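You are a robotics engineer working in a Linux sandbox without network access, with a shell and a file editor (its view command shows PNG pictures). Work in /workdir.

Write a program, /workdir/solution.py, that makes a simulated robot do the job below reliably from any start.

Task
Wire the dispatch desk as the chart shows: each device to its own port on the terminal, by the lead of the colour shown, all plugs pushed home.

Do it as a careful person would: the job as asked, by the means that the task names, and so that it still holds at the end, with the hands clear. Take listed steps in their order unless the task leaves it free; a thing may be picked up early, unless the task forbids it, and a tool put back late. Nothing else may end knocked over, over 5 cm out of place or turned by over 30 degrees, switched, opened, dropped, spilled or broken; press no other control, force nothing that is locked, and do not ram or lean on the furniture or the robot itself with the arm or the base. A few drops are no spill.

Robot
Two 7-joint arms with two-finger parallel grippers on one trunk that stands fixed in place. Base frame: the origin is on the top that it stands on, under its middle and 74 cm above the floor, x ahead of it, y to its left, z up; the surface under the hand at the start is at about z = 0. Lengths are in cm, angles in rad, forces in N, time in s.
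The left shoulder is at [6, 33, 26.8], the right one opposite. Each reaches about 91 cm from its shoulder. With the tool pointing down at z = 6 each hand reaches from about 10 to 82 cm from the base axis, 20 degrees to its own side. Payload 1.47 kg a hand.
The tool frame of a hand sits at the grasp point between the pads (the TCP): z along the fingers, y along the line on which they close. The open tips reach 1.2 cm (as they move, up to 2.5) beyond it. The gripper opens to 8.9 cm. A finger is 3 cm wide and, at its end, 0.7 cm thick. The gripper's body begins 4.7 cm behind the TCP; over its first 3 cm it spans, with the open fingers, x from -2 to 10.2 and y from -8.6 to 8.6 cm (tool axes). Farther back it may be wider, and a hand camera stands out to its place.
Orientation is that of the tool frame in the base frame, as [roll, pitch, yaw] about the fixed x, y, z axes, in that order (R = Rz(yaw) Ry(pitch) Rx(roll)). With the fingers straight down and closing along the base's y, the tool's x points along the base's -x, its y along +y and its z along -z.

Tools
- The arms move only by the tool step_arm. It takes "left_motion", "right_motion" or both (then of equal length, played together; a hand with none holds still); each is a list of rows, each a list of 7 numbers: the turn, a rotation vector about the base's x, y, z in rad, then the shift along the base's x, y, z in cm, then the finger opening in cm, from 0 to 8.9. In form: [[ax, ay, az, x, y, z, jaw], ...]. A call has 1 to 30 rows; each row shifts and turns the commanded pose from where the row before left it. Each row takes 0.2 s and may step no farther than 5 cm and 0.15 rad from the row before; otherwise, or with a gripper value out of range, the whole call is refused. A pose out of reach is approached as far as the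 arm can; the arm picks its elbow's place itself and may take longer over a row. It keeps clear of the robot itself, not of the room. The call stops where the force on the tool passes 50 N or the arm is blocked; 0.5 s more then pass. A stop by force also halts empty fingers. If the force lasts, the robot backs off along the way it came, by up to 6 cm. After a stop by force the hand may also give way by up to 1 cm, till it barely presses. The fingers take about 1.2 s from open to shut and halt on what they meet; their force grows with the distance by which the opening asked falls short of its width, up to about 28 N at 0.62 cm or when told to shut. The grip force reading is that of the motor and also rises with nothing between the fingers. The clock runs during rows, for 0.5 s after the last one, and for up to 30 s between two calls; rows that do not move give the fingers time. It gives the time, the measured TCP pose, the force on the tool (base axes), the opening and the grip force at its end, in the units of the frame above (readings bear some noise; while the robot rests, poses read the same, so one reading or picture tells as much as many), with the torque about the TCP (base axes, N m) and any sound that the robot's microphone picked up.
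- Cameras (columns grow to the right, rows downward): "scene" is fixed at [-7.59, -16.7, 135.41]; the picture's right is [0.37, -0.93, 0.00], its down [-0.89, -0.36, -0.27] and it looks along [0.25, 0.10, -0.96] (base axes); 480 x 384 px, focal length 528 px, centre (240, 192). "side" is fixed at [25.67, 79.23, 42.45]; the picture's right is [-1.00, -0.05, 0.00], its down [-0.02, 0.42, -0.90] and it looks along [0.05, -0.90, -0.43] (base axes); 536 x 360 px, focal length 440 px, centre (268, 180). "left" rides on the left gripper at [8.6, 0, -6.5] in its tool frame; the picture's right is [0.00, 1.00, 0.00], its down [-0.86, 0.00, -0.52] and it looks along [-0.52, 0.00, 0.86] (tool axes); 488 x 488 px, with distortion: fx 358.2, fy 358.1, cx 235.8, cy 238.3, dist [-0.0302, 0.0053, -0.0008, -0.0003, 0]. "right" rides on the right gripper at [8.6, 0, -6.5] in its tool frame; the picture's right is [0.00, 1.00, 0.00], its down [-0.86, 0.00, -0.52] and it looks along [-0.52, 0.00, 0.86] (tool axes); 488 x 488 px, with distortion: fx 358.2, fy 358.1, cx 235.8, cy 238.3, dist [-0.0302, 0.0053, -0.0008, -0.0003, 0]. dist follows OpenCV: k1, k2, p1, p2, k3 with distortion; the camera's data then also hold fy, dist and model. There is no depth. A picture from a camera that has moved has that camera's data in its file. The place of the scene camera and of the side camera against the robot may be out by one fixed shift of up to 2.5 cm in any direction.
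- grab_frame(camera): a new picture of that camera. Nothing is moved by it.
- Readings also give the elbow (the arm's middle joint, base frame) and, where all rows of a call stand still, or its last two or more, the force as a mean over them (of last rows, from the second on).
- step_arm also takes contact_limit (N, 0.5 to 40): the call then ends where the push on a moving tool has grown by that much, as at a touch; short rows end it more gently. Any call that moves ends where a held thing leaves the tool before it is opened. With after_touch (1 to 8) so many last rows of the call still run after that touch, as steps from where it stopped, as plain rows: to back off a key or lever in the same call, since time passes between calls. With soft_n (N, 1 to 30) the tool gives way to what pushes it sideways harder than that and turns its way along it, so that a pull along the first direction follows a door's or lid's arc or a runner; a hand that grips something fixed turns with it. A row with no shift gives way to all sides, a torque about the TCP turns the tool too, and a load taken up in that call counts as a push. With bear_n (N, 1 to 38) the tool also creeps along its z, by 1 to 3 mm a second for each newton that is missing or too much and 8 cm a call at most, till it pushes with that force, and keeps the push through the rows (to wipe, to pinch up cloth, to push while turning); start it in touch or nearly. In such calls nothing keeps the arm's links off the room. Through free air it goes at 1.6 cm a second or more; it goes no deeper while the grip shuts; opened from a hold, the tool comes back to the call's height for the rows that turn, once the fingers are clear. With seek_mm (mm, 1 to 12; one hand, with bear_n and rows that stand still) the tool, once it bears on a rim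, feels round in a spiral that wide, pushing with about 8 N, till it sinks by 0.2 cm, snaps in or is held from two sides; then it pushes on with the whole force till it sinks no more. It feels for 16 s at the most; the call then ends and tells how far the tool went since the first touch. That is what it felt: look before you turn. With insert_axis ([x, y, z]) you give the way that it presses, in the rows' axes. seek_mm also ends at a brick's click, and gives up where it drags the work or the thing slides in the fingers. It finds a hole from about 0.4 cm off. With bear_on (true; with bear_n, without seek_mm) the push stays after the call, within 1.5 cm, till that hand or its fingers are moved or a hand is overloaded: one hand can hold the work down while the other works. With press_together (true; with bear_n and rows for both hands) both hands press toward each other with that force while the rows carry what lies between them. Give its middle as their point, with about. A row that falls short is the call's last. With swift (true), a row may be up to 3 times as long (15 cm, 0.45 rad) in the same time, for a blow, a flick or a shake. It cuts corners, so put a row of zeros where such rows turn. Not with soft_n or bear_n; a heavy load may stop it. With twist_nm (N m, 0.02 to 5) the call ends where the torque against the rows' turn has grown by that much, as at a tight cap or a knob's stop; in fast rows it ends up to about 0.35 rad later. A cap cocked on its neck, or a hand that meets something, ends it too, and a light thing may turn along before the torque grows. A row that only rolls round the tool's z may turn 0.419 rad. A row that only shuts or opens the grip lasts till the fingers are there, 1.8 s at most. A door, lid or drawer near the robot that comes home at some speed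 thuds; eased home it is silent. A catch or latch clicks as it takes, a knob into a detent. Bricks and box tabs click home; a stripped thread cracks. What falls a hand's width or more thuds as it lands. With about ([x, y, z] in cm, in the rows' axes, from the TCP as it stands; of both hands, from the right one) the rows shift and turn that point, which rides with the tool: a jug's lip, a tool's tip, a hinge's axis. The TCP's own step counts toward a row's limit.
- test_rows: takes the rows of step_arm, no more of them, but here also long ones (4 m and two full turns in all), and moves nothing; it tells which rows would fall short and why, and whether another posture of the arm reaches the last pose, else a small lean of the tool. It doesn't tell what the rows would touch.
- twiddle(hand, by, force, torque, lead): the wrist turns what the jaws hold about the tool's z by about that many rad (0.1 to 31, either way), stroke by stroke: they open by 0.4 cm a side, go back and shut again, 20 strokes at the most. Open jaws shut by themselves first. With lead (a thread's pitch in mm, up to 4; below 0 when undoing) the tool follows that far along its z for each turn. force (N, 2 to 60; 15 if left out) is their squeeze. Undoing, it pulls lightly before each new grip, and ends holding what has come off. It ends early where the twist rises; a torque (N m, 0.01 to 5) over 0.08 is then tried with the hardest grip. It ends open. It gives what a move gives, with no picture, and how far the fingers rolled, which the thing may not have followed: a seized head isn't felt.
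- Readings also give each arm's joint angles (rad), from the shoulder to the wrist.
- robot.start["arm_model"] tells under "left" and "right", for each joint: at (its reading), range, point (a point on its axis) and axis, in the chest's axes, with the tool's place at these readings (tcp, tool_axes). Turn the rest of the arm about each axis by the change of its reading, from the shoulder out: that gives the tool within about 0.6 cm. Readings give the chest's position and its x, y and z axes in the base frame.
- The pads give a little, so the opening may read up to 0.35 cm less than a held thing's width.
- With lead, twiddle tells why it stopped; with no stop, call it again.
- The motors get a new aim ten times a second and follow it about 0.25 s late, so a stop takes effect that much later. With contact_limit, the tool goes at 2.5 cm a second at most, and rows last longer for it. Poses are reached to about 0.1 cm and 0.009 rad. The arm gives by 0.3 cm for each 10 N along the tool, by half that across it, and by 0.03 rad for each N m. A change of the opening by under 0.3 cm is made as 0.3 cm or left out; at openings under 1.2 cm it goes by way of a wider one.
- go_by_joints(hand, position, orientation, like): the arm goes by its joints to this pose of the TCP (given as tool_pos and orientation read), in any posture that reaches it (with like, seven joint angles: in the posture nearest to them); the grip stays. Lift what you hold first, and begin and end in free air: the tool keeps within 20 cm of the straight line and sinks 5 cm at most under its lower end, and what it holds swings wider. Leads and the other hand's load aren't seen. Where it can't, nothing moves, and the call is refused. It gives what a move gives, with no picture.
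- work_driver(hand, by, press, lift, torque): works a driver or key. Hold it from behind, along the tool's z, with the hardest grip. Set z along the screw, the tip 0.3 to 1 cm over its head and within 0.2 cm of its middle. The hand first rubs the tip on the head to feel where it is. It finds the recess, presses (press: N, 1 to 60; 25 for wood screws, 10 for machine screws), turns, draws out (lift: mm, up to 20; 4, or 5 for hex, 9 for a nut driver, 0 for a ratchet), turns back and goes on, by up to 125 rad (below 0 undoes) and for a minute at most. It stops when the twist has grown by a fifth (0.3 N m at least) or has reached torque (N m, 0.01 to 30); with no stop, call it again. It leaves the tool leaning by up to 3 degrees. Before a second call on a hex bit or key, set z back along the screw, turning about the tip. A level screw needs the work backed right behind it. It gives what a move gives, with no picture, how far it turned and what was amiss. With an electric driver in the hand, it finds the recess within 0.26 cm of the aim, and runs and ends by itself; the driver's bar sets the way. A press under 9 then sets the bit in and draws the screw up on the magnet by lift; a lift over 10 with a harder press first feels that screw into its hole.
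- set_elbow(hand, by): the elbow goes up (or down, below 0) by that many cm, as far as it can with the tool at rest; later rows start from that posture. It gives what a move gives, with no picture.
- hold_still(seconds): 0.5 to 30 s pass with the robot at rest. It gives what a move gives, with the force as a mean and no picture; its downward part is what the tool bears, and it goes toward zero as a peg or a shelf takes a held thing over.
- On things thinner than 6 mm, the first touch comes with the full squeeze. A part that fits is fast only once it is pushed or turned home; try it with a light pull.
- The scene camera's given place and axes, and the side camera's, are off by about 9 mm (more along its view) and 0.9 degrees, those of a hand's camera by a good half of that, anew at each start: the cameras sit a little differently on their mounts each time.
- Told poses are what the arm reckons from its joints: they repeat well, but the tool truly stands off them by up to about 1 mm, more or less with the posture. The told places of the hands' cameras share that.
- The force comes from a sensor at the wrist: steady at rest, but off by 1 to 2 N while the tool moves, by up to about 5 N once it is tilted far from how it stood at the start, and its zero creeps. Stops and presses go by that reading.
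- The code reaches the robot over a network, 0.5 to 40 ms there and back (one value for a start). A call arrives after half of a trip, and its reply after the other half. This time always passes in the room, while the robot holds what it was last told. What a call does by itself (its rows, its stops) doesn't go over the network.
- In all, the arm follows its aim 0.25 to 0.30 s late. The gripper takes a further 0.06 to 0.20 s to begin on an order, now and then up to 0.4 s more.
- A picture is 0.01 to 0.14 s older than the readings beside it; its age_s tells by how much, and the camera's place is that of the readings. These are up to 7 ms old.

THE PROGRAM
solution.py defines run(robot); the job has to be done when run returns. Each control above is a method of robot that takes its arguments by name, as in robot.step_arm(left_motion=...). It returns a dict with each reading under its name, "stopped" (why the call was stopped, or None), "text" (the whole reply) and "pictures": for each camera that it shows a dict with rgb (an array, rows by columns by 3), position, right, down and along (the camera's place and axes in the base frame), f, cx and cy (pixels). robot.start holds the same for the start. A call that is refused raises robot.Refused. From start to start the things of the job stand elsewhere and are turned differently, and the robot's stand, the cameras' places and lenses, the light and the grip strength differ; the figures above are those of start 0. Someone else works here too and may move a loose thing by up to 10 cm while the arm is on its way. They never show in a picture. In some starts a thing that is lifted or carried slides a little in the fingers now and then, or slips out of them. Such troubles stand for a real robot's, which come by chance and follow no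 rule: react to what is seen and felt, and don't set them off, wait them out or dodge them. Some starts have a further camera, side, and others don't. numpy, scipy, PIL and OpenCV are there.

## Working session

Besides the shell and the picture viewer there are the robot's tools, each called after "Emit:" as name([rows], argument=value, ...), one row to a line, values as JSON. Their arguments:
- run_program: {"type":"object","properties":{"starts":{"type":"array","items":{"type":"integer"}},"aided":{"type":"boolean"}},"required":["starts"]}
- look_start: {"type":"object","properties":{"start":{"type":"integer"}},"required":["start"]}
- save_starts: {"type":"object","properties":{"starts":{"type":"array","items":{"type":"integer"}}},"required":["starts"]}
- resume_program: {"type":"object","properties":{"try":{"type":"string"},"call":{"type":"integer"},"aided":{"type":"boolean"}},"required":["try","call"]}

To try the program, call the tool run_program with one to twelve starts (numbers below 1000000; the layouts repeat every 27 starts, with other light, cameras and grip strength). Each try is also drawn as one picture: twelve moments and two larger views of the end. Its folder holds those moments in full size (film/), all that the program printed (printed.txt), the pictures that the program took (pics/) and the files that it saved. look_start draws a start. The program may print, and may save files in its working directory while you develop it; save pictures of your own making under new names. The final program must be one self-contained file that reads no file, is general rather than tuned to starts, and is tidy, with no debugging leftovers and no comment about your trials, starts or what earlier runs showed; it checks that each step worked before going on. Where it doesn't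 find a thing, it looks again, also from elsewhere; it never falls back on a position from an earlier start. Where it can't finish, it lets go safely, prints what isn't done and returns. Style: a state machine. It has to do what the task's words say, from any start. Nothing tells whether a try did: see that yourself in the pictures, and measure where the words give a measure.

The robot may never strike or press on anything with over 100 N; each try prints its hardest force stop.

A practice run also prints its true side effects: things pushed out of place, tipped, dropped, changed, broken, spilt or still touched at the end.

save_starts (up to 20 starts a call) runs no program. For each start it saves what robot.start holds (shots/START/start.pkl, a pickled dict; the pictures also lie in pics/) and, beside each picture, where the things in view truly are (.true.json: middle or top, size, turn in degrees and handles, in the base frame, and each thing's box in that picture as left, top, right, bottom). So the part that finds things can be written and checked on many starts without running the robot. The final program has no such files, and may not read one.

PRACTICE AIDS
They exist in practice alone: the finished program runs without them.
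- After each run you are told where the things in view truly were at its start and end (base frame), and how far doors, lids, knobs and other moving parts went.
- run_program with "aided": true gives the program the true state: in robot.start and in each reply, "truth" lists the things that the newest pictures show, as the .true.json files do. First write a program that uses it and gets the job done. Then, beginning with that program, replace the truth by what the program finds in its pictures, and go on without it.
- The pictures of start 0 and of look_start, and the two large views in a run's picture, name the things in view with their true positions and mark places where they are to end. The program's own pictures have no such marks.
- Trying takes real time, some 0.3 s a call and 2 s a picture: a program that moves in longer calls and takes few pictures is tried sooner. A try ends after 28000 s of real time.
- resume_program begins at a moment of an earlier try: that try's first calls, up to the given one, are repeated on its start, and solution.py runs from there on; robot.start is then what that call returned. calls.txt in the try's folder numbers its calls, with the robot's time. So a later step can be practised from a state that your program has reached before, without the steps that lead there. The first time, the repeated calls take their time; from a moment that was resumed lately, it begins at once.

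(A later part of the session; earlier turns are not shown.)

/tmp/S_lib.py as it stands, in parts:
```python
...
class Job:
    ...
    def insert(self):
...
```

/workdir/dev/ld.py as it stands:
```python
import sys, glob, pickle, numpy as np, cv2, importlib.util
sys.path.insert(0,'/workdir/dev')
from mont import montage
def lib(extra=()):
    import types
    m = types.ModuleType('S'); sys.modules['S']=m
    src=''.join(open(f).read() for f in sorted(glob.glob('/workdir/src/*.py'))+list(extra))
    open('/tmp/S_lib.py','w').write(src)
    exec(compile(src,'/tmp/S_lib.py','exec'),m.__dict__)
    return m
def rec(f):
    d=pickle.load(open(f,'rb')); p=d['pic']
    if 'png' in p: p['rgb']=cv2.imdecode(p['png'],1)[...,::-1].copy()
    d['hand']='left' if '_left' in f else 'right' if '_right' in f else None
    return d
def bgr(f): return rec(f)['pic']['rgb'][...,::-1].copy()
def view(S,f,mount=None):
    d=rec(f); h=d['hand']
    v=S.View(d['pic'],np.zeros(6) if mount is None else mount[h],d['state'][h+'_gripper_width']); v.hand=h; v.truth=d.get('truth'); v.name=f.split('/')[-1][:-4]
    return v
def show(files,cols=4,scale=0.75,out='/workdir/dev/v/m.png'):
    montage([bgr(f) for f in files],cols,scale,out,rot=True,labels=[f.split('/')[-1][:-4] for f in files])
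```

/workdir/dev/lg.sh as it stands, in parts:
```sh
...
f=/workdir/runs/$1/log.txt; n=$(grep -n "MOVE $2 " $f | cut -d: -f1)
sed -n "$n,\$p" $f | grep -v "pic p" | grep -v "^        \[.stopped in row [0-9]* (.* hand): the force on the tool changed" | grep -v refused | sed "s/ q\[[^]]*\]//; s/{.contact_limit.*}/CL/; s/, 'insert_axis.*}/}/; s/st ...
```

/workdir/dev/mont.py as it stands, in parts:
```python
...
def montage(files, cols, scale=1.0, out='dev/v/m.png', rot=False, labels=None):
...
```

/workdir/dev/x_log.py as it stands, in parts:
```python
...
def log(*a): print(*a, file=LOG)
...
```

View /workdir/dev/v/m.png

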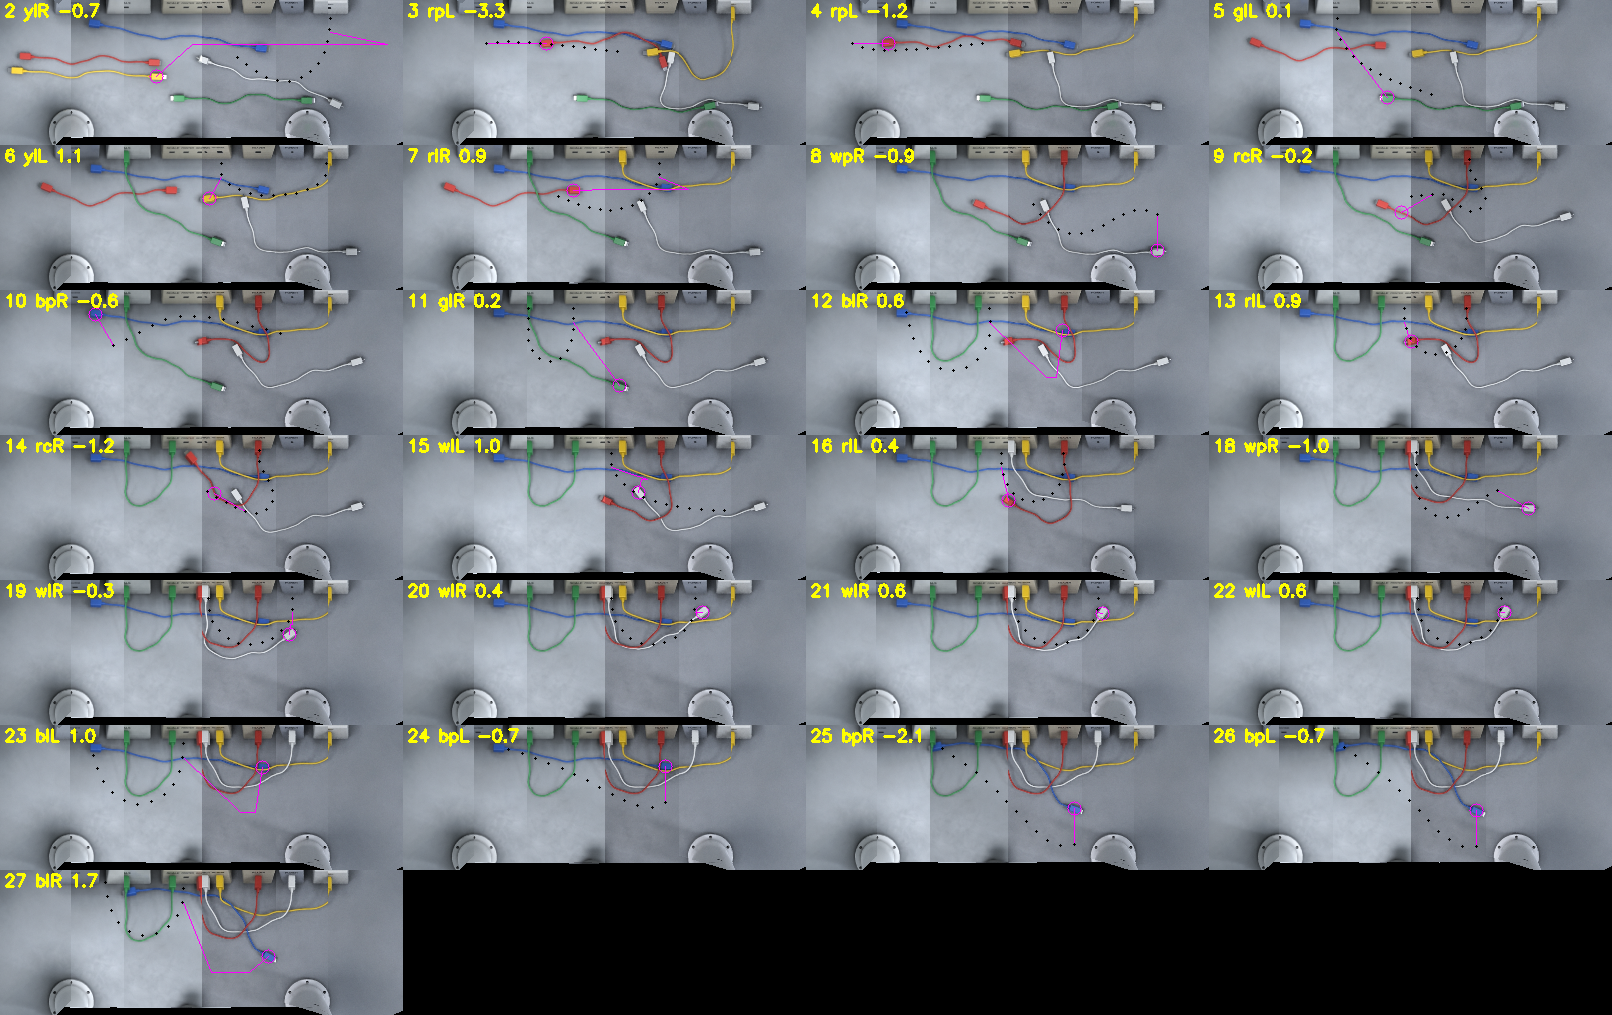

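```bash
cd /workdir && cat > dev/fails.py <<'EOF'
"""fails.py runprefix kind: log excerpts of moves in which a state ended unexpectedly"""
import sys,glob,re
kind=sys.argv[2]
def clean(l):
    l=re.sub(r' q\[[^]]*\]','',l); l=re.sub(r"\{'contact_limit': ([0-9.]+)\}",r'CL\1',l); l=re.sub(r"\{'hand'.*?\]\}",'',l); l=re.sub(r", 'insert_axis.*?\}",'}',l)
    l=re.sub(r'stopped in row (\d+) \(\w+ hand\): ',r'STOP\1 ',l); l=re.sub(r'the force on the tool changed by.*','touch',l); l=re.sub(r' +\(\d+s\)$','',l); l=re.sub(r' clock \d.*','',l); l=re.sub(r'#\d+ \[[0-9.]+\] ','',l)
    return l.strip()[:int(sys.argv[3]) if len(sys.argv)>3 else 170]
for f in sorted(glob.glob(f'/workdir/runs/{sys.argv[1]}*/log.txt')):
    for blk in open(f).read().split('   MOVE ')[1:]:
        states=re.findall(r'^== (\w+)',blk,re.M); seq=' '.join(states)
        if re.search(kind,seq):
            lines=blk.split('\n== look')[0].split('\n')
            print('##',f.split('/')[-2],clean(lines[0]))
            for l in lines[1:]:
                if l.startswith('== release'): 
                    if 'press' not in kind: break
                if 'pic p' in l: print('  ',l.strip()[4:]); continue
                if l.startswith('==') or "['stopped in row" in l: continue
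                print('  ',clean(l))
EOF
python3 dev/fails.py 014 'grip release' 200
```

```text
## 014_start13 5 gpR cost -0.71 way [[14.0, -45.0, -102.0], [22.0, -30.0, -102.0]] style {'roll': -0.49, 'floor': 0.12}
   r [14.99, -45.1, 10.16] h-101.8 l-0.0 r-27.9 F[-0.1, 0.4, 0.1] w2.6
   p049_right_approach
   fit green q0.91 [ 14.09 -44.92   0.91] d [-0.05  0.16  0.11] [ 2.18  1.75 -0.61]
   r [15.23, -45.17, 3.11] h-102.3 l-0.0 r-27.9 F[0.0, 0.3, 0.1] w2.6 CL4
   r [15.55, -45.36, 3.78] h-102.3 l-0.0 r-27.9 F[0.1, -2.2, 5.5] w0.0  STOP1 the force on the tool passed its limit at 50 N (the readings are from after the stop); the commanded pose is now the measured
   ['stops so far: 1, the hardest at 50 N', 'STOP1 the force on the tool passed its limit at 50 N (the readings are from after the stop); the commanded pose is now the measured one']
   r [15.4, -45.21, 3.83] h-102.3 l-0.0 r-27.9 F[0.2, -0.4, 1.5] w0.0
   ['stops so far: 1, the hardest at 50 N']
## 014_start13 15 yIR cost 0.56 way [[27.0, 7.0, 4.0], [29.0, -8.0, 3.0], [31.0, -24.0, 1.0], [34.0, -40.0, 0.0]] style {'lean': 0.21, 'floor': 0.46, 'back': 0.6}
   r [26.31, 7.09, 10.13] h3.7 l12.1 r0.2 F[-0.4, 0.0, 0.0] w2.55
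   ['stops so far: 1, the hardest at 50 N']
   p124_right_approach
   fit yellow q0.71 [27.31  7.04  1.48] d [-0.08 -0.1   0.22] [-5.32  5.14 -0.34]
   r [26.31, 7.03, 4.32] h3.2 l12.2 r0.1 F[0.0, -0.3, 2.0] w2.6 CL4 STOP15 touch
   ['stops so far: 1, the hardest at 50 N', "STOP15 touch
## 014_start16 3 wpR cost -1.87 way [[36.0, -1.0, -90.0], [31.0, 7.0, -119.0]] style {'roll': 0.49, 'floor': 0.12}
   r [34.93, -1.33, 10.12] h-90.5 l-0.0 r27.9 F[-0.5, 0.3, -0.2] w2.55
   p031_right_approach
   fit white q0.91 [36.06 -1.22  0.88] d [0.07 0.01 0.1 ] [ 0.19  1.11 -1.01]
   r [35.0, -1.18, 3.24] h-91.4 l-0.0 r27.9 F[0.1, 0.0, 0.1] w2.55 CL4
   r [34.9, -1.06, 3.71] h-91.5 l-0.0 r28.2 F[-1.9, -1.2, 4.6] w0.0  STOP1 the force on the tool passed its limit at 50 N (the readings are from after the stop); the commanded pose is now the measured on
   ['stops so far: 1, the hardest at 50 N', 'STOP1 the force on the tool passed its limit at 50 N (the readings are from after the stop); the commanded pose is now the measured one']
   r [34.9, -1.06, 3.71] h-91.5 l-0.0 r28.2 F[-1.9, -1.0, 4.4] w0.0
   ['stops so far: 1, the hardest at 50 N']
## 014_start16 4 bpR cost -0.53 way [[36.0, 21.0, -98.0], [26.0, 21.0, -70.0]] style {'roll': 0.49, 'floor': 0.12}
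   r [34.72, 20.79, 10.17] h-98.4 l-0.1 r28.1 F[0.0, 0.2, 0.2] w2.55
   ['stops so far: 1, the hardest at 50 N']
   p038_right_approach
   fit blue q0.83 [35.89 20.71  0.94] d [ 0.12 -0.03  0.02] [ 0.3  -1.13  0.37]
   r [34.74, 20.9, 3.14] h-98.4 l-0.1 r28.1 F[-0.1, 0.1, 0.1] w2.55 CL4
   ['stops so far: 1, the hardest at 50 N']
   r [34.73, 21.11, 3.77] h-98.5 l-0.3 r28.3 F[0.1, -0.4, 1.3] w0.0  STOP1 the held thing left the tool; the commanded pose is now the measured one
   ['stops so far: 1, the hardest at 50 N', 'STOP1 the held thing left the tool; the commanded pose is now the measured one']
   r [34.71, 21.11, 3.76] h-98.5 l-0.3 r28.3 F[-0.2, -0.7, 1.6] w0.0
   ['stops so far: 1, the hardest at 50 N']
## 014_start16 16 bpL cost 1.81 way [[36.0, 21.0, 83.0], [31.0, 12.0, 54.0]] style {'roll': -0.49, 'floor': 0.12}
   l [34.83, 20.81, 10.14] h82.8 l-0.1 r-28.1 F[-0.1, 0.2, -0.4] w2.55
   ['stops so far: 1, the hardest at 50 N']
   p130_left_approach
   fit blue q0.97 [36.02 20.64  0.96] d [-0.08 -0.06  0.04] [ 0.72 -0.61  0.86]
   l [34.95, 20.73, 3.19] h83.7 l-0.1 r-28.1 F[-0.3, 0.2, -0.3] w2.55 CL4
   ['stops so far: 1, the hardest at 50 N']
   l [34.91, 20.73, 3.45] h83.7 l-0.1 r-28.4 F[-3.6, 0.7, 9.5] w1.36
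   ['stops so far: 1, the hardest at 50 N']
   l [34.91, 20.73, 3.46] h83.7 l-0.1 r-28.4 F[-3.6, 0.7, 9.3] w1.31
   ['stops so far: 1, the hardest at 50 N']
## 014_start16 22 bcR cost 3.79 way [[25.0, -1.0, -82.0], [20.0, 7.0, -111.0]] style {'roll': 0.0, 'floor': 0.08}
   r [24.69, -1.47, 9.45] h-82.4 l-0.0 r0.0 F[0.4, -0.1, -0.6] w2.55
   ['stops so far: 1, the hardest at 50 N']
   p173_right_approach
   r [24.75, -1.35, 2.87] h-82.4 l0.0 r0.2 F[1.9, -0.9, 2.0] w2.55 CL4 STOP15 touch
   ['stops so far: 1, the hardest at 50 N', "STOP15 touch
## 014_start16 23 bIR cost 0.25 way [[26.0, -8.0, -79.0], [28.0, -5.0, -53.0], [31.0, -2.0, -26.0], [33.0, 2.0, 0.0]] style {'lean': 0.21, 'floor': 0.45, 'back': 0.6}
   r [25.57, -6.75, 10.05] h-79.0 l12.2 r-0.2 F[0.5, -0.2, -0.7] w2.6
   ['stops so far: 1, the hardest at 50 N']
   p180_right_approach
   fit blue q0.71 [25.72 -7.68  1.09] d [-0.19 -0.02  0.2 ] [ 0.98  3.5  -0.49]
   r [25.58, -6.49, 3.68] h-79.0 l12.1 r-0.0 F[1.1, 0.2, -0.2] w2.6 CL4 STOP15 touch
   ['stops so far: 1, the hardest at 50 N', "STOP15 touch
   r [25.59, -6.59, 3.79] h-79.0 l12.1 r-0.0 F[0.8, 0.2, -0.4] w2.6
   ['stops so far: 1, the hardest at 50 N']
   r [25.82, -6.33, 4.19] h-79.4 l11.8 r0.4 F[4.4, 1.4, 7.1] w0.37
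   ['stops so far: 1, the hardest at 50 N']
   r [25.83, -6.34, 4.19] h-79.4 l11.8 r0.4 F[4.4, 1.2, 7.0] w0.39
   ['stops so far: 1, the hardest at 50 N']
## 014_start30 10 bpR cost -0.56 way [[36.0, 26.0, -94.0], [27.0, 21.0, -66.0]] style {'roll': 0.49, 'floor': 0.12}
   r [34.69, 26.16, 10.19] h-94.6 l-0.0 r27.9 F[0.5, -0.2, -0.5] w2.63
   p077_right_approach
   fit blue q0.81 [35.76 26.09  0.88] d [ 0.03 -0.    0.03] [ 0.34  0.85 -1.18]
   r [34.64, 26.23, 3.16] h-95.6 l0.0 r28.0 F[0.8, -0.1, -0.3] w2.63 CL4
   r [34.6, 26.44, 3.76] h-95.7 l-0.2 r28.2 F[0.7, -1.0, 1.1] w0.0  STOP1 the held thing left the tool; the commanded pose is now the measured one
   r [34.59, 26.45, 3.75] h-95.7 l-0.2 r28.2 F[0.6, -1.3, 1.2] w0.0
## 014_start30 23 bIL cost 0.98 way [[31.0, -21.0, -96.0], [18.0, -19.0, -96.0], [18.0, -14.0, -58.0], [34.0, 2.0, 0.0]] style {'lean': 0.21, 'floor': 0.45, 'back': 0.6}
   l [30.68, -19.59, 10.14] h-96.2 l11.9 r-0.1 F[0.3, -0.6, -0.2] w2.56
   p172_left_approach
   fit blue q0.59 [ 30.73 -20.63   0.77] d [-0.06  0.1   0.06] [ 1.23  0.37 -0.66]
   l [30.95, -19.54, 4.57] h-96.6 l12.0 r0.4 F[1.0, -0.7, 1.5] w2.56 CL4 STOP15 touch
   ["STOP15 touch
## 014_start30 25 bpR cost -2.08 way [[19.0, -22.0, -109.0], [9.0, -22.0, -80.0]] style {'roll': -0.49, 'floor': 0.12}
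   r [20.1, -22.62, 10.18] h-109.0 l0.1 r-28.0 F[0.4, -0.3, 1.1] w2.59
   p186_right_approach
   fit blue q0.88 [ 19.19 -22.08   1.03] d [-0.15  0.02  0.08] [ 4.38  3.79 -0.42]
   r [20.31, -22.45, 3.13] h-109.4 l0.1 r-28.0 F[0.3, -0.1, 1.1] w2.59 CL4
   r [20.55, -22.49, 3.46] h-109.3 l-0.0 r-28.2 F[1.8, -3.1, 11.9] w1.08
   r [20.6, -22.48, 3.48] h-109.3 l-0.0 r-28.1 F[2.4, -2.8, 12.2] w0.97
## 014_start30 26 bpL cost -0.66 way [[19.0, -22.0, -115.0], [9.0, -22.0, -86.0]] style {'roll': -0.49, 'floor': 0.12}
   l [19.6, -22.39, 10.18] h-114.9 l0.2 r-28.0 F[0.4, -0.8, 0.0] w2.56
   p193_left_approach
   fit blue q0.97 [ 18.76 -21.78   0.92] d [-0.22  0.08  0.09] [ 3.7   2.71 -0.14]
   l [19.81, -22.15, 3.15] h-114.9 l0.2 r-28.0 F[0.8, -0.8, 0.1] w2.56 CL4
   l [20.05, -22.33, 3.77] h-114.9 l0.1 r-28.0 F[0.2, -0.8, 2.0] w0.0  STOP1 the held thing left the tool; the commanded pose is now the measured one
   l [20.05, -22.32, 3.78] h-114.8 l0.2 r-27.9 F[0.6, -1.2, 2.2] w0.0
## 014_start36 1 ypR cost -1.55 way [[18.0, 27.0, -91.0], [23.0, 19.0, -120.0]] style {'roll': -0.49, 'floor': 0.12}
   r [19.15, 27.15, 10.09] h-91.0 l0.1 r-28.1 F[0.3, -0.1, -0.2] w2.56
   p017_right_approach
   fit yellow q0.97 [17.89 27.19  0.79] d [-0.01 -0.16  0.19] [1.6  1.12 0.18]
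   r [18.95, 27.15, 3.15] h-90.9 l-0.0 r-28.1 F[0.3, 0.0, -0.4] w2.56 CL4
   r [19.2, 27.37, 3.71] h-90.9 l-0.3 r-28.0 F[2.3, -0.1, 6.6] w0.0
   r [19.19, 27.36, 3.7] h-90.9 l-0.3 r-28.0 F[2.0, 0.1, 6.6] w0.0
## 014_start38 2 bpR cost -1.08 way [[35.0, 9.0, -95.0], [31.0, 12.0, -95.0]] style {'roll': 0.49, 'floor': 0.12}
   r [34.04, 9.26, 10.15] h-94.5 l-0.1 r28.0 F[-0.3, -0.1, 0.3] w2.61
   p024_right_approach
   fit blue q0.79 [35.26  9.31  0.88] d [ 0.05 -0.08  0.07] [ 0.68 -1.42  0.12]
   r [34.17, 9.31, 3.17] h-94.5 l-0.1 r27.9 F[-0.4, -0.4, 0.1] w2.61 CL4
   r [34.22, 9.59, 3.8] h-94.5 l-0.5 r28.3 F[-0.5, -0.9, 1.7] w0.0  STOP1 the held thing left the tool; the commanded pose is now the measured one
   r [34.22, 9.59, 3.8] h-94.5 l-0.5 r28.3 F[-0.2, -1.0, 1.9] w0.0
## 014_start38 4 bpL cost -0.34 way [[35.0, 9.0, 87.0], [31.0, 12.0, 87.0]] style {'roll': -0.49, 'floor': 0.12}
   l [34.28, 9.45, 10.17] h87.2 l0.0 r-27.9 F[0.0, 0.1, 0.5] w2.61
   p038_left_approach
   fit blue q0.97 [35.4   9.37  0.88] d [-0.06 -0.07  0.04] [ 0.87 -0.81  0.62]
   l [34.4, 9.35, 3.15] h87.6 l-0.0 r-27.9 F[0.2, -0.1, 0.6] w2.61 CL4
   l [34.48, 9.24, 3.63] h87.6 l-0.1 r-28.6 F[0.4, -0.3, 4.5] w0.0  STOP1 the force on the tool passed its limit at 50 N (the readings are from after the stop); the commanded pose is now the measured one
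   ['stops so far: 1, the hardest at 50 N', 'STOP1 the force on the tool passed its limit at 50 N (the readings are from after the stop); the commanded pose is now the measured one']
   l [34.43, 9.31, 3.7] h87.6 l-0.1 r-28.3 F[0.2, -0.8, 2.4] w0.0  STOP2 the held thing left the tool; the commanded pose is now the measured one
   ['stops so far: 1, the hardest at 50 N', 'STOP2 the held thing left the tool; the commanded pose is now the measured one']
## 014_start38 18 bIL cost 1.85 way [[35.0, -7.0, 12.0], [30.0, 2.0, 12.0], [30.0, 21.0, 7.0], [33.0, 31.0, 0.0]] style {'lean': 0.21, 'floor': 0.45, 'back': 0.6}
   l [34.12, -7.42, 10.15] h11.8 l12.0 r-0.1 F[0.1, -0.5, 0.4] w2.57
   ['stops so far: 2, the hardest at 50 N']
   p150_left_approach
   fit blue q0.98 [35.19 -7.22  0.91] d [-0.   -0.04  0.36] [0.31 4.71 0.44]
   l [34.15, -7.39, 6.28] h11.8 l12.0 r-0.1 F[0.1, -0.2, 1.1] w2.57 CL4 STOP11 touch
   ['stops so far: 2, the hardest at 50 N', "STOP11 touch
```

```bash
cd /workdir && grep -h "MOVE" runs/014*/log.txt | grep -o "'roll': [-0-9.]*" | sort | uniq -c; python3 dev/fails.py 014 'approach grip carry' 120 | grep "^##" | grep "'roll': -\?0.[24]" | cut -c1-140; python3 dev/fails.py 014 'aim put_down|insert aim|insert put_down' 150 | grep -v "stops so far" | grep -v "_approach" | head -150
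```

```text
      5 'roll': -0.28
      8 'roll': -0.49
     36 'roll': 0.0
      6 'roll': 0.28
      7 'roll': 0.49
## 014_start13 3 bpR cost -1.26 way [[33.0, 2.0, -85.0], [16.0, 2.0, -85.0]] style {'roll': 0.28, 'floor': 0.12}
## 014_start15 1 wpR cost -1.45 way [[16.0, -44.0, -107.0], [21.0, -53.0, -136.0]] style {'roll': -0.28, 'floor': 0.12}
## 014_start15 2 ypR cost -1.42 way [[33.0, 5.0, -82.0], [23.0, 5.0, -53.0]] style {'roll': 0.28, 'floor': 0.12}
## 014_start15 3 ypL cost -1.21 way [[33.0, 5.0, 98.0], [23.0, 5.0, 126.0]] style {'roll': -0.28, 'floor': 0.12}
## 014_start15 18 ypL cost -0.24 way [[21.0, 41.0, 84.0], [26.0, 32.0, 112.0]] style {'roll': 0.28, 'floor': 0.12}
## 014_start16 1 gpR cost -2.20 way [[22.0, -33.0, -71.0], [27.0, -41.0, -99.0]] style {'roll': -0.28, 'floor': 0.12}
## 014_start16 2 rpR cost -2.13 way [[33.0, 9.0, -103.0], [16.0, 9.0, -103.0]] style {'roll': 0.28, 'floor': 0.12}
## 014_start16 5 wpL cost -1.05 way [[36.0, -1.0, 91.0], [31.0, 7.0, 62.0]] style {'roll': -0.49, 'floor': 0.12}
## 014_start17 2 rpR cost -1.13 way [[34.0, -2.0, -88.0], [19.0, 7.0, -88.0]] style {'roll': 0.28, 'floor': 0.12}
## 014_start17 3 gpR cost -0.79 way [[34.0, -19.0, -98.0], [25.0, -14.0, -126.0]] style {'roll': 0.28, 'floor': 0.12}
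## 014_start30 8 wpR cost -0.88 way [[13.0, -46.0, -86.0], [23.0, -46.0, -115.0]] style {'roll': -0.49, 'floor': 0.12}
## 014_start30 18 wpR cost -0.97 way [[22.0, -37.0, -93.0], [27.0, -28.0, -65.0]] style {'roll': -0.28, 'floor': 0.12}
## 014_start36 3 rpL cost -0.89 way [[34.0, 19.0, 94.0], [29.0, 19.0, 94.0]] style {'roll': -0.28, 'floor': 0.12}
## 014_start36 4 ypL cost -0.75 way [[18.0, 27.0, 88.0], [23.0, 19.0, 59.0]] style {'roll': 0.49, 'floor': 0.12}
## 014_start13 4 wIR cost -0.87 way [[31.0, -30.0, -44.0], [32.0, -30.0, -29.0], [33.0, -29.0, -15.0], [34.0, -29.0, 0.0]] style {'lean': 0.21, 'floor': 0.1, 'back':
   r [30.2, -29.59, 9.71] h-44.1 l12.2 r0.1 F[-0.3, 0.0, 0.0] w2.6
   fit white q1.00 [ 30.97 -30.26   0.96] d [-0.07  0.06  0.15] [-1.87  3.31 -0.81]
   r [30.2, -29.5, 2.79] h-44.6 l12.2 r-0.0 F[0.2, 0.2, 0.5] w2.6 CL4 STOP15 touch
   ["STOP15 touch
   r [30.2, -29.5, 2.8] h-44.6 l12.2 r-0.0 F[-0.1, 0.2, 1.0] w1.67
   r [30.2, -29.5, 2.8] h-44.6 l12.2 r-0.0 F[-0.2, 0.1, 1.1] w1.67
   r [32.48, -29.08, 7.79] h-0.3 l11.8 r-0.0 F[-0.1, 0.2, -0.1] w1.72 CL6
   r [32.38, -29.04, 5.05] h-0.3 l14.7 r0.3 F[-0.1, 0.2, 0.0] w1.72 CL6
   p041_right_aim
   fit white q0.64 [ 33.29 -28.99   3.66] d [-0.24  0.01  0.4 ] [-0.19 -7.69  1.79]
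   r [35.46, -29.05, 4.82] h-0.4 l7.5 r-0.0 F[-0.1, 0.2, -0.1] w1.72 CL6
   r [35.56, -28.53, 4.78] h-0.0 l6.2 r-0.1 F[-8.3, 0.9, -2.6] w1.67 {'bear_n': 25, 'seek_mm': 5}
   ['the right tool went since the first touch: [0.03, 0.5, 0.18]']
   r [34.22, -28.53, 5.23] h0.0 l7.3 r-0.0 F[0.0, 0.2, -0.3] w1.67
   r [32.8, -28.97, 4.75] h0.0 l7.3 r-0.0 F[0.0, 0.3, -0.1] w1.67 CL6
   p042_right_aim
   fit white q0.60 [ 33.46 -28.95   3.02] d [-0.04  0.   -0.23] [-0.05  1.42  0.6 ]
   r [35.35, -29.04, 4.99] h-0.1 l9.0 r0.2 F[-0.3, 0.3, -0.2] w1.67 CL6
   r [36.09, -29.08, 5.72] h-0.1 l5.5 r0.0 F[-1.2, 0.5, -0.3] w1.67 {'bear_n': 25, 'seek_mm': 7} STOP5 it sank and bears again, or is held from two sides
   ['the right tool went since the first touch: [0.61, -0.06, 0.87]', 'STOP5 it sank and bears again, or is held from two sides; the commanded pose is no
   r [36.84, -29.07, 5.36] h0.0 l2.7 r-0.3 F[-0.6, 0.2, -0.1] w1.72 CL38.0 STOP24 touch
   ['heard: snap', "STOP24 touch
## 014_start17 7 gIL cost -0.15 way [[20.0, -17.0, 157.0], [22.0, -7.0, 157.0], [22.0, 17.0, 94.0], [34.0, 17.0, 0.0]] style {'lean': 0.21, 'floor': 0.1, 'back': 0.6
   l [21.25, -17.13, 9.73] h157.1 l12.1 r-0.1 F[0.0, 0.1, -0.4] w2.6
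   fit green q0.97 [ 19.94 -16.48   0.65] d [ 0.28 -0.06 -0.12] [ 0.47 -4.01 -0.66]
   l [21.01, -16.92, 2.79] h156.5 l12.1 r-0.1 F[0.0, 0.5, -0.4] w2.6 CL4
   l [21.01, -16.91, 2.8] h156.5 l12.1 r-0.1 F[-0.3, 0.6, -0.1] w1.6
   l [21.01, -16.91, 2.8] h156.5 l12.1 r-0.1 F[-0.2, 0.6, -0.1] w1.6
   l [23.09, -7.48, 7.8] h157.1 l12.1 r-0.0 F[0.0, 0.2, -0.7] w1.6 CL6
   l [22.52, 7.21, 7.76] h118.3 l11.8 r0.1 F[0.2, -0.1, -0.9] w1.6 CL6
   l [28.1, 16.63, 7.79] h40.6 l12.0 r-0.1 F[0.1, 0.1, -0.8] w1.6 CL6
   l [32.48, 17.04, 7.72] h-0.3 l12.0 r-0.0 F[-0.1, 0.1, -0.8] w1.6 CL6
   l [32.67, 17.01, 5.7] h-0.2 l5.8 r-0.1 F[-0.1, 0.1, -0.6] w1.6 CL6
   p063_left_aim
   fit green q0.91 [33.6  17.02  3.33] d [ 0.06 -0.03 -0.16] [ 0.08 -5.56 -0.01]
   l [32.7, 16.95, 3.07] h-0.2 l12.2 r0.1 F[0.0, 0.4, -0.4] w1.6 CL4 STOP7 touch
   ["STOP7 touch
## 014_start17 10 gIL cost -0.98 way [[35.0, 20.0, 7.0], [35.0, 19.0, 5.0], [34.0, 18.0, 2.0], [34.0, 17.0, 0.0]] style {'lean': 0.21, 'floor': 0.1, 'back': 0.6}
   l [34.05, 20.15, 9.76] h7.0 l12.1 r0.2 F[0.7, 0.0, -0.9] w2.6
   fit green q0.97 [35.36 20.35  0.6 ] d [ 0.24 -0.06 -0.2 ] [-0.41 -5.11  0.09]
   l [34.27, 20.12, 2.79] h6.9 l12.1 r0.0 F[0.0, 0.8, 1.9] w2.6 CL4 STOP15 touch
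   ["STOP15 touch
   l [34.27, 20.21, 2.8] h6.8 l12.1 r0.0 F[0.6, -0.5, 0.0] w1.6
   l [34.27, 20.21, 2.8] h6.8 l12.1 r0.0 F[0.9, -0.3, 0.0] w1.6
   l [32.38, 17.14, 7.77] h0.3 l11.7 r-0.2 F[0.6, 0.0, -1.2] w1.6 CL6
   l [32.61, 17.23, 5.75] h0.2 l6.6 r0.1 F[0.6, 0.0, -1.3] w1.6 CL6
   p091_left_aim
   fit green q0.81 [33.53 17.24  3.58] d [ 0.08 -0.02  0.06] [ 0.03 -0.02  0.12]
   l [35.31, 17.17, 5.66] h0.2 l6.6 r0.1 F[0.3, 0.3, -1.1] w1.6 CL6
   l [35.91, 16.8, 4.34] h0.1 l6.2 r-1.3 F[-4.7, 0.3, 0.7] w1.6 {'bear_n': 25, 'seek_mm': 5}
   ['the left tool went since the first touch: [0.01, -0.44, -1.24]']
   l [34.06, 16.79, 4.32] h0.1 l6.2 r-1.3 F[0.6, 0.3, -1.1] w1.6
   l [32.75, 17.09, 5.67] h0.2 l7.0 r-0.4 F[0.5, 0.4, -1.4] w1.6 CL6
   p092_left_aim
   fit green q0.80 [33.75 17.12  3.43] d [ 0.06 -0.   -0.06] [-0.01 -1.03  0.78]
   l [35.52, 17.14, 5.75] h0.2 l5.8 r-0.1 F[0.5, 0.0, -1.1] w1.6 CL6
   l [36.05, 16.45, 5.44] h0.2 l5.1 r3.0 F[-11.2, 3.1, 2.9] w1.6 {'bear_n': 25, 'seek_mm': 7}
   ['the left tool went since the first touch: [0.08, -0.69, -0.17]']
   l [37.34, 16.5, 4.7] h0.0 l4.1 r3.8 F[-4.5, 0.5, -4.4] w1.6 CL38.0 STOP28 the force on the tool passed its limit at 50 N (the readings are from after 
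## 014_start30 19 wIR cost -0.32 way [[27.0, -28.0, -55.0], [30.0, -29.0, -55.0], [30.0, -29.0, -33.0], [34.0, -29.0, 0.0]] style {'lean': 0.21, 'floor': 0.1, 'back'
   r [26.56, -27.41, 9.78] h-54.7 l11.8 r0.0 F[0.0, 0.5, 0.4] w2.59
   fit white q1.00 [ 27.2  -28.12   0.97] d [-0.19  0.04  0.21] [ 0.11  3.43 -0.24]
   r [26.53, -27.19, 2.81] h-54.7 l11.8 r0.0 F[0.2, 0.4, 0.5] w2.59 CL4
   r [26.52, -27.19, 2.8] h-54.7 l11.8 r0.0 F[0.1, 0.5, 0.4] w1.69
   r [26.52, -27.19, 2.8] h-54.7 l11.8 r0.0 F[0.2, 0.3, 0.3] w1.69
   r [32.41, -29.03, 7.73] h-0.1 l12.1 r-0.2 F[0.5, 0.0, 0.0] w1.73 CL6
   r [32.24, -28.96, 5.14] h-0.2 l15.5 r0.1 F[0.5, -0.1, -0.1] w1.73 CL6
   p140_right_aim
   fit white q0.61 [ 33.46 -29.     3.61] d [-0.   -0.    0.22] [ -0.23 -10.63   0.84]
   r [35.22, -29.02, 5.08] h-0.1 l5.4 r-0.2 F[0.1, 0.0, 0.1] w1.69 CL6
   r [35.81, -28.97, 5.68] h-0.3 l4.7 r0.6 F[-3.4, -1.6, 0.3] w1.69 {'bear_n': 25, 'seek_mm': 5}
   ['the right tool went since the first touch: [0.26, 0.0, 0.77]']
   r [33.99, -28.92, 5.79] h-0.3 l5.4 r0.6 F[0.6, 0.1, 0.1] w1.69
   r [32.7, -29.05, 5.22] h0.1 l5.7 r0.3 F[0.6, 0.1, 0.1] w1.69 CL6
   p141_right_aim
   fit white q0.60 [ 33.68 -29.05   4.1 ] d [ 0.06 -0.01  0.61] [-0.29 -6.28  2.  ]
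   r [32.71, -28.98, 3.07] h0.1 l12.6 r0.1 F[0.4, -0.4, 0.3] w1.69 CL4
## 014_start30 20 wIR cost 0.37 way [[33.0, -31.0, -52.0], [33.0, -30.0, -35.0], [33.0, -30.0, -17.0], [34.0, -29.0, 0.0]] style {'lean': 0.21, 'floor': 0.45, 'back'
   r [32.72, -29.99, 10.12] h-51.9 l11.8 r0.1 F[0.1, 0.6, 0.6] w2.56
   fit white q1.00 [ 33.29 -30.77   1.2 ] d [-0.19 -0.03  0.3 ] [0.19 8.44 2.44]
   r [32.49, -29.86, 3.16] h-49.7 l12.0 r0.1 F[0.1, 0.2, 0.6] w2.56 CL4
   r [32.48, -29.87, 3.15] h-49.7 l12.0 r-0.0 F[0.4, -0.2, 0.4] w1.73
   r [32.48, -29.87, 3.15] h-49.7 l12.0 r-0.0 F[0.4, -0.1, 0.6] w1.73
   r [32.33, -29.02, 8.09] h-0.1 l12.0 r-0.2 F[0.3, -0.1, -0.3] w1.73 CL6
   r [31.77, -29.04, 4.95] h-0.2 l25.9 r0.1 F[0.6, -0.4, -0.8] w1.73 CL6
   p149_right_aim
   fit white q0.83 [ 33.4  -29.06   3.3 ] d [-0.   -0.01 -0.04] [0.06 3.82 0.53]
   r [31.81, -28.97, 3.3] h-0.1 l12.3 r0.1 F[0.5, -0.3, 0.3] w1.73 CL4
## 014_start30 21 wIR cost 0.56 way [[33.0, -30.0, -33.0], [33.0, -30.0, -22.0], [33.0, -29.0, -11.0], [34.0, -29.0, 0.0]] style {'lean': 0.21, 'floor': 0.45, 'back'
   r [32.23, -29.43, 10.15] h-33.3 l12.2 r-0.1 F[0.5, 0.2, 0.2] w2.59
   fit white q1.00 [ 33.1  -29.87   1.23] d [-0.14  0.12  0.16] [0.29 7.87 1.03]
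   r [32.13, -29.22, 3.11] h-32.3 l12.1 r-0.2 F[0.5, -0.2, 0.5] w2.59 CL4
   r [32.13, -29.22, 3.12] h-32.3 l12.1 r-0.2 F[0.4, -0.3, 0.4] w1.73
   r [32.13, -29.22, 3.12] h-32.3 l12.1 r-0.2 F[0.6, -0.2, 0.4] w1.73
   r [32.4, -28.98, 8.12] h0.2 l12.1 r-0.1 F[0.7, -0.3, -0.2] w1.69 CL6
   r [31.91, -29.04, 4.96] h0.0 l23.7 r-0.0 F[0.4, -0.3, -0.6] w1.69 CL6
   p157_right_aim
   fit white q0.74 [ 33.49 -29.03   3.35] d [ 0.06 -0.02  0.03] [0.01 6.62 1.36]
   r [32.04, -28.99, 3.31] h-0.1 l11.9 r-0.0 F[0.9, -0.3, 0.5] w1.69 CL4
## 014_start36 2 wIL cost -1.29 way [[26.0, 9.0, 103.0], [22.0, 10.0, 103.0], [22.0, 14.0, 62.0], [34.0, 14.0, 0.0]] style {'lean': 0.21, 'floor': 0.1, 'back': 0.6}
   l [26.64, 7.48, 9.75] h103.2 l11.9 r0.0 F[0.2, -0.4, 0.1] w2.59
   fit white q0.98 [26.31  8.5   1.03] d [-0.03  0.05  0.23] [ 0.5   4.78 -0.  ]
   l [26.65, 7.38, 2.76] h103.2 l11.7 r-0.0 F[0.3, -1.0, 0.9] w2.59 CL4 STOP15 touch
   ["STOP15 touch
   l [26.64, 7.4, 2.78] h103.3 l11.8 r-0.0 F[0.1, -0.2, 0.8] w1.68
   l [26.64, 7.39, 2.78] h103.3 l11.8 r-0.0 F[-0.1, -0.1, 0.6] w1.68
   l [22.15, 13.48, 7.77] h59.2 l12.2 r0.1 F[0.2, -0.2, 0.1] w1.73 CL6
   l [32.62, 14.34, 7.77] h-0.1 l12.4 r-0.2 F[-0.2, -0.2, 0.0] w1.73 CL6
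   l [32.51, 14.25, 5.17] h0.2 l14.4 r-0.1 F[-0.1, -0.6, -0.1] w1.73 CL6
   p025_left_aim
   fit white q0.87 [33.73 14.3   3.42] d [-0.06  0.   -0.14] [ 0.07 -0.95 -0.75]
   l [35.2, 14.31, 5.32] h0.0 l13.6 r0.3 F[-1.2, 0.5, -1.1] w1.73 CL6
   l [35.62, 14.78, 5.05] h-4.0 l18.2 r-4.6 F[-10.8, -6.3, 7.4] w1.73 {'bear_n': 25, 'seek_mm': 5}
   ['the left tool went since the first touch: [0.11, 0.41, -0.23]']
   l [33.83, 15.25, 4.67] h-3.3 l18.0 r-3.9 F[-0.5, -0.6, 0.0] w1.73
   l [32.4, 14.35, 5.26] h0.0 l12.8 r-0.1 F[-0.1, -0.2, 0.1] w1.73 CL6
   p026_left_aim
   fit white q0.83 [33.61 14.41  3.41] d [ 0.05  0.01 -0.07] [ 0.04  2.4  -0.93]
   l [34.92, 14.43, 5.25] h-0.1 l15.1 r0.1 F[-0.1, -0.5, -0.2] w1.73 CL6
   l [36.13, 14.53, 5.58] h-2.6 l10.8 r0.6 F[-0.6, -0.9, -0.4] w1.68 {'bear_n': 25, 'seek_mm': 7} STOP5 it sank and bears again, or is held from two side
   ['the left tool went since the first touch: [0.72, 0.11, 0.26]', 'heard: snap', 'STOP5 it sank and bears again, or is held from two sides; the command
## 014_start38 8 wIR cost -0.19 way [[33.0, -23.0, -51.0], [26.0, -21.0, -51.0], [26.0, -19.0, -31.0], [33.0, -29.0, 0.0]] style {'lean': 0.21, 'floor': 0.45, 'back'
   r [32.02, -21.76, 10.14] h-50.8 l12.0 r-0.2 F[-0.3, -0.2, -0.6] w2.64
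   fit white q1.00 [ 32.75 -22.46   0.97] d [-0.1   0.1   0.19] [0.06 4.18 0.05]
   r [32.05, -21.64, 3.09] h-50.8 l12.0 r-0.2 F[-0.4, -0.2, -0.5] w2.64 CL4
   r [32.08, -21.62, 3.21] h-50.8 l12.0 r-0.2 F[-0.6, -0.4, 1.7] w1.68
   r [32.08, -21.62, 3.21] h-50.8 l12.0 r-0.2 F[-0.3, -0.2, 1.7] w1.68
   r [25.23, -18.92, 8.2] h-29.4 l11.9 r-0.2 F[-0.2, -0.2, -1.0] w1.72 CL6
   r [32.27, -29.3, 8.18] h-0.1 l11.9 r-0.1 F[-0.3, -0.1, -0.8] w1.72 CL6
   r [32.19, -29.03, 5.46] h-0.2 l14.9 r0.2 F[-0.4, -0.4, -0.6] w1.72 CL6
   p071_right_aim
   fit white q0.47 [ 33.66 -29.03   3.9 ] d [ 0.33 -0.01  0.63] [ 0.13 -2.68  0.02]
   r [34.63, -28.97, 4.85] h-0.0 l12.0 r0.2 F[-0.3, -0.2, -0.8] w1.72 CL6
   r [35.31, -29.17, 5.24] h0.2 l11.3 r0.2 F[-8.7, 2.2, -0.1] w1.68 {'bear_n': 25, 'seek_mm': 5}
   r [33.83, -29.24, 5.45] h0.2 l12.0 r-0.0 F[-0.4, -0.4, -0.9] w1.68
   r [31.99, -29.12, 4.9] h-0.4 l12.0 r0.0 F[-0.3, -0.6, -0.9] w1.68 CL6
   p072_right_aim
   fit white q0.48 [ 33.24 -29.12   3.35] d [-0.16  0.01  0.09] [ 0.24 -1.89 -1.42]
   r [34.83, -29.14, 4.8] h-0.4 l10.1 r0.2 F[-0.4, -0.5, -0.8] w1.68 CL6
   r [35.39, -29.23, 5.23] h-0.1 l9.2 r0.2 F[-9.2, 2.2, 0.1] w1.68 {'bear_n': 25, 'seek_mm': 7}
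   r [33.91, -29.32, 5.51] h-0.1 l10.2 r0.1 F[-0.4, -0.3, -0.9] w1.68
   r [32.24, -29.09, 4.86] h-0.1 l10.2 r0.1 F[-0.6, -0.4, -0.9] w1.68 CL6
   p073_right_aim
   fit white q0.48 [ 33.41 -29.09   3.33] d [-0.01 -0.01  0.05] [-0.01 -2.07  0.24]
   r [35.01, -29.09, 4.9] h-0.2 l7.9 r0.2 F[-0.6, -0.1, -0.9] w1.68 CL6
   r [35.49, -29.09, 5.25] h0.2 l7.0 r0.2 F[-10.3, 2.5, 0.3] w1.68 {'bear_n': 25, 'seek_mm': 9}
   r [34.02, -29.2, 5.53] h-0.3 l8.1 r0.2 F[-0.3, -0.4, -0.8] w1.68
   r [33.97, -29.22, 3.2] h-0.3 l11.8 r-0.1 F[-0.1, -0.2, -1.1] w1.68 CL4
```

```bash
cd /workdir && cat > dev/pics.py <<'EOF'
"""pics.py cols scale [crop=x0,y0,x1,y1] run:num ... : montage of logged pictures"""
import sys; sys.path.insert(0,'/workdir/dev')
from ld import *
a=sys.argv[1:]; cols=int(a[0]); scale=float(a[1]); a=a[2:]; crop=None
if a[0].startswith('crop='): crop=list(map(int,a[0][5:].split(','))); a=a[1:]
ims=[];labs=[]
for s in a:
    r,ns=s.split(':')
    for n in ns.split(','):
        f=glob.glob(f'/workdir/runs/{r}/p{int(n):03d}_*.pkl')[0]; im=bgr(f)[::-1,::-1]
        if crop: im=im[crop[1]:crop[3],crop[0]:crop[2]]
        ims.append(np.ascontiguousarray(im)); labs.append(r.split('start')[1]+' '+f.split('/')[-1][1:-4])
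montage(ims,cols,scale,'/workdir/dev/v/m.png',labels=labs)
EOF
cat dev/mont.py; python3 dev/pics.py 4 0.8 014_start13:41,42 014_start30:140,141,149 014_start38:71 014_start36:25 014_start17:63
```

```text
import sys, cv2, numpy as np
def montage(files, cols, scale=1.0, out='dev/v/m.png', rot=False, labels=None):
    ims=[]
    for i,f in enumerate(files):
        im=cv2.imread(f) if isinstance(f,str) else f
        if rot: im=im[::-1,::-1].copy()
        im=cv2.resize(im,None,fx=scale,fy=scale,interpolation=cv2.INTER_CUBIC if scale>1 else cv2.INTER_AREA)
        if labels: cv2.putText(im,str(labels[i]),(4,16),0,0.55,(0,255,255),2)
        ims.append(im)
    h=max(i.shape[0] for i in ims); w=max(i.shape[1] for i in ims)
    rows=(len(ims)+cols-1)//cols
    M=np.zeros((rows*h,cols*w,3),np.uint8)
    for k,im in enumerate(ims):
        r,c=divmod(k,cols); M[r*h:r*h+im.shape[0],c*w:c*w+im.shape[1]]=im
    cv2.imwrite(out,M)
```

View /workdir/dev/v/m.png

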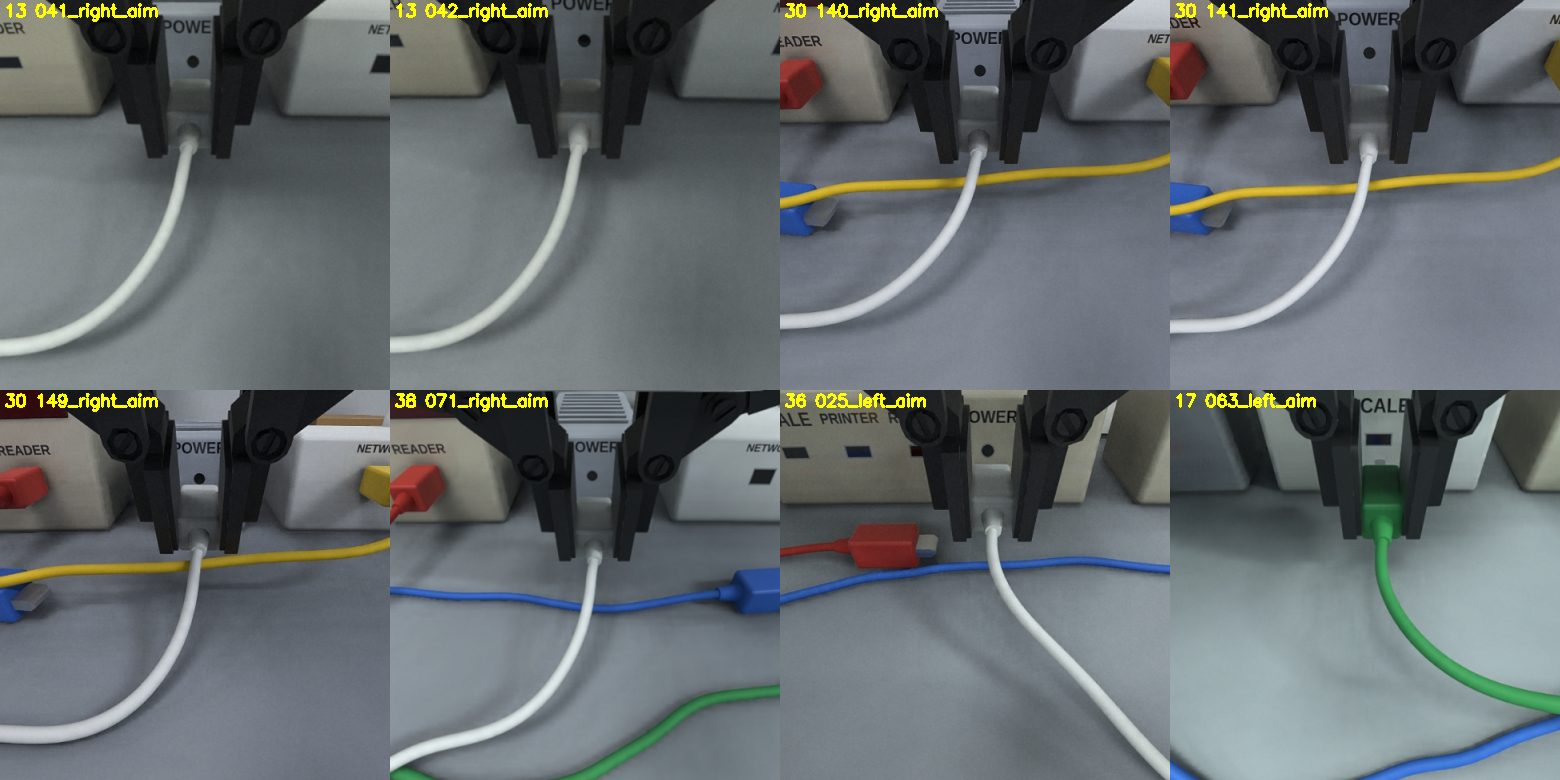

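```bash
cd /workdir && sed -i 's/        ims.append(np.ascontiguousarray(im));/        im=np.clip((im-float(os.environ.get("LO",0)))*float(os.environ.get("GAIN",1)),0,255).astype(np.uint8)\n        ims.append(np.ascontiguousarray(im));/; s/^import sys;/import sys,os;/' dev/pics.py && LO=30 GAIN=1.7 python3 dev/pics.py 4 2.6 crop=170,60,320,230 014_start13:41,42 014_start30:140,141,149 014_start38:71 014_start36:25 014_start17:63
```

```text
(no output)
```

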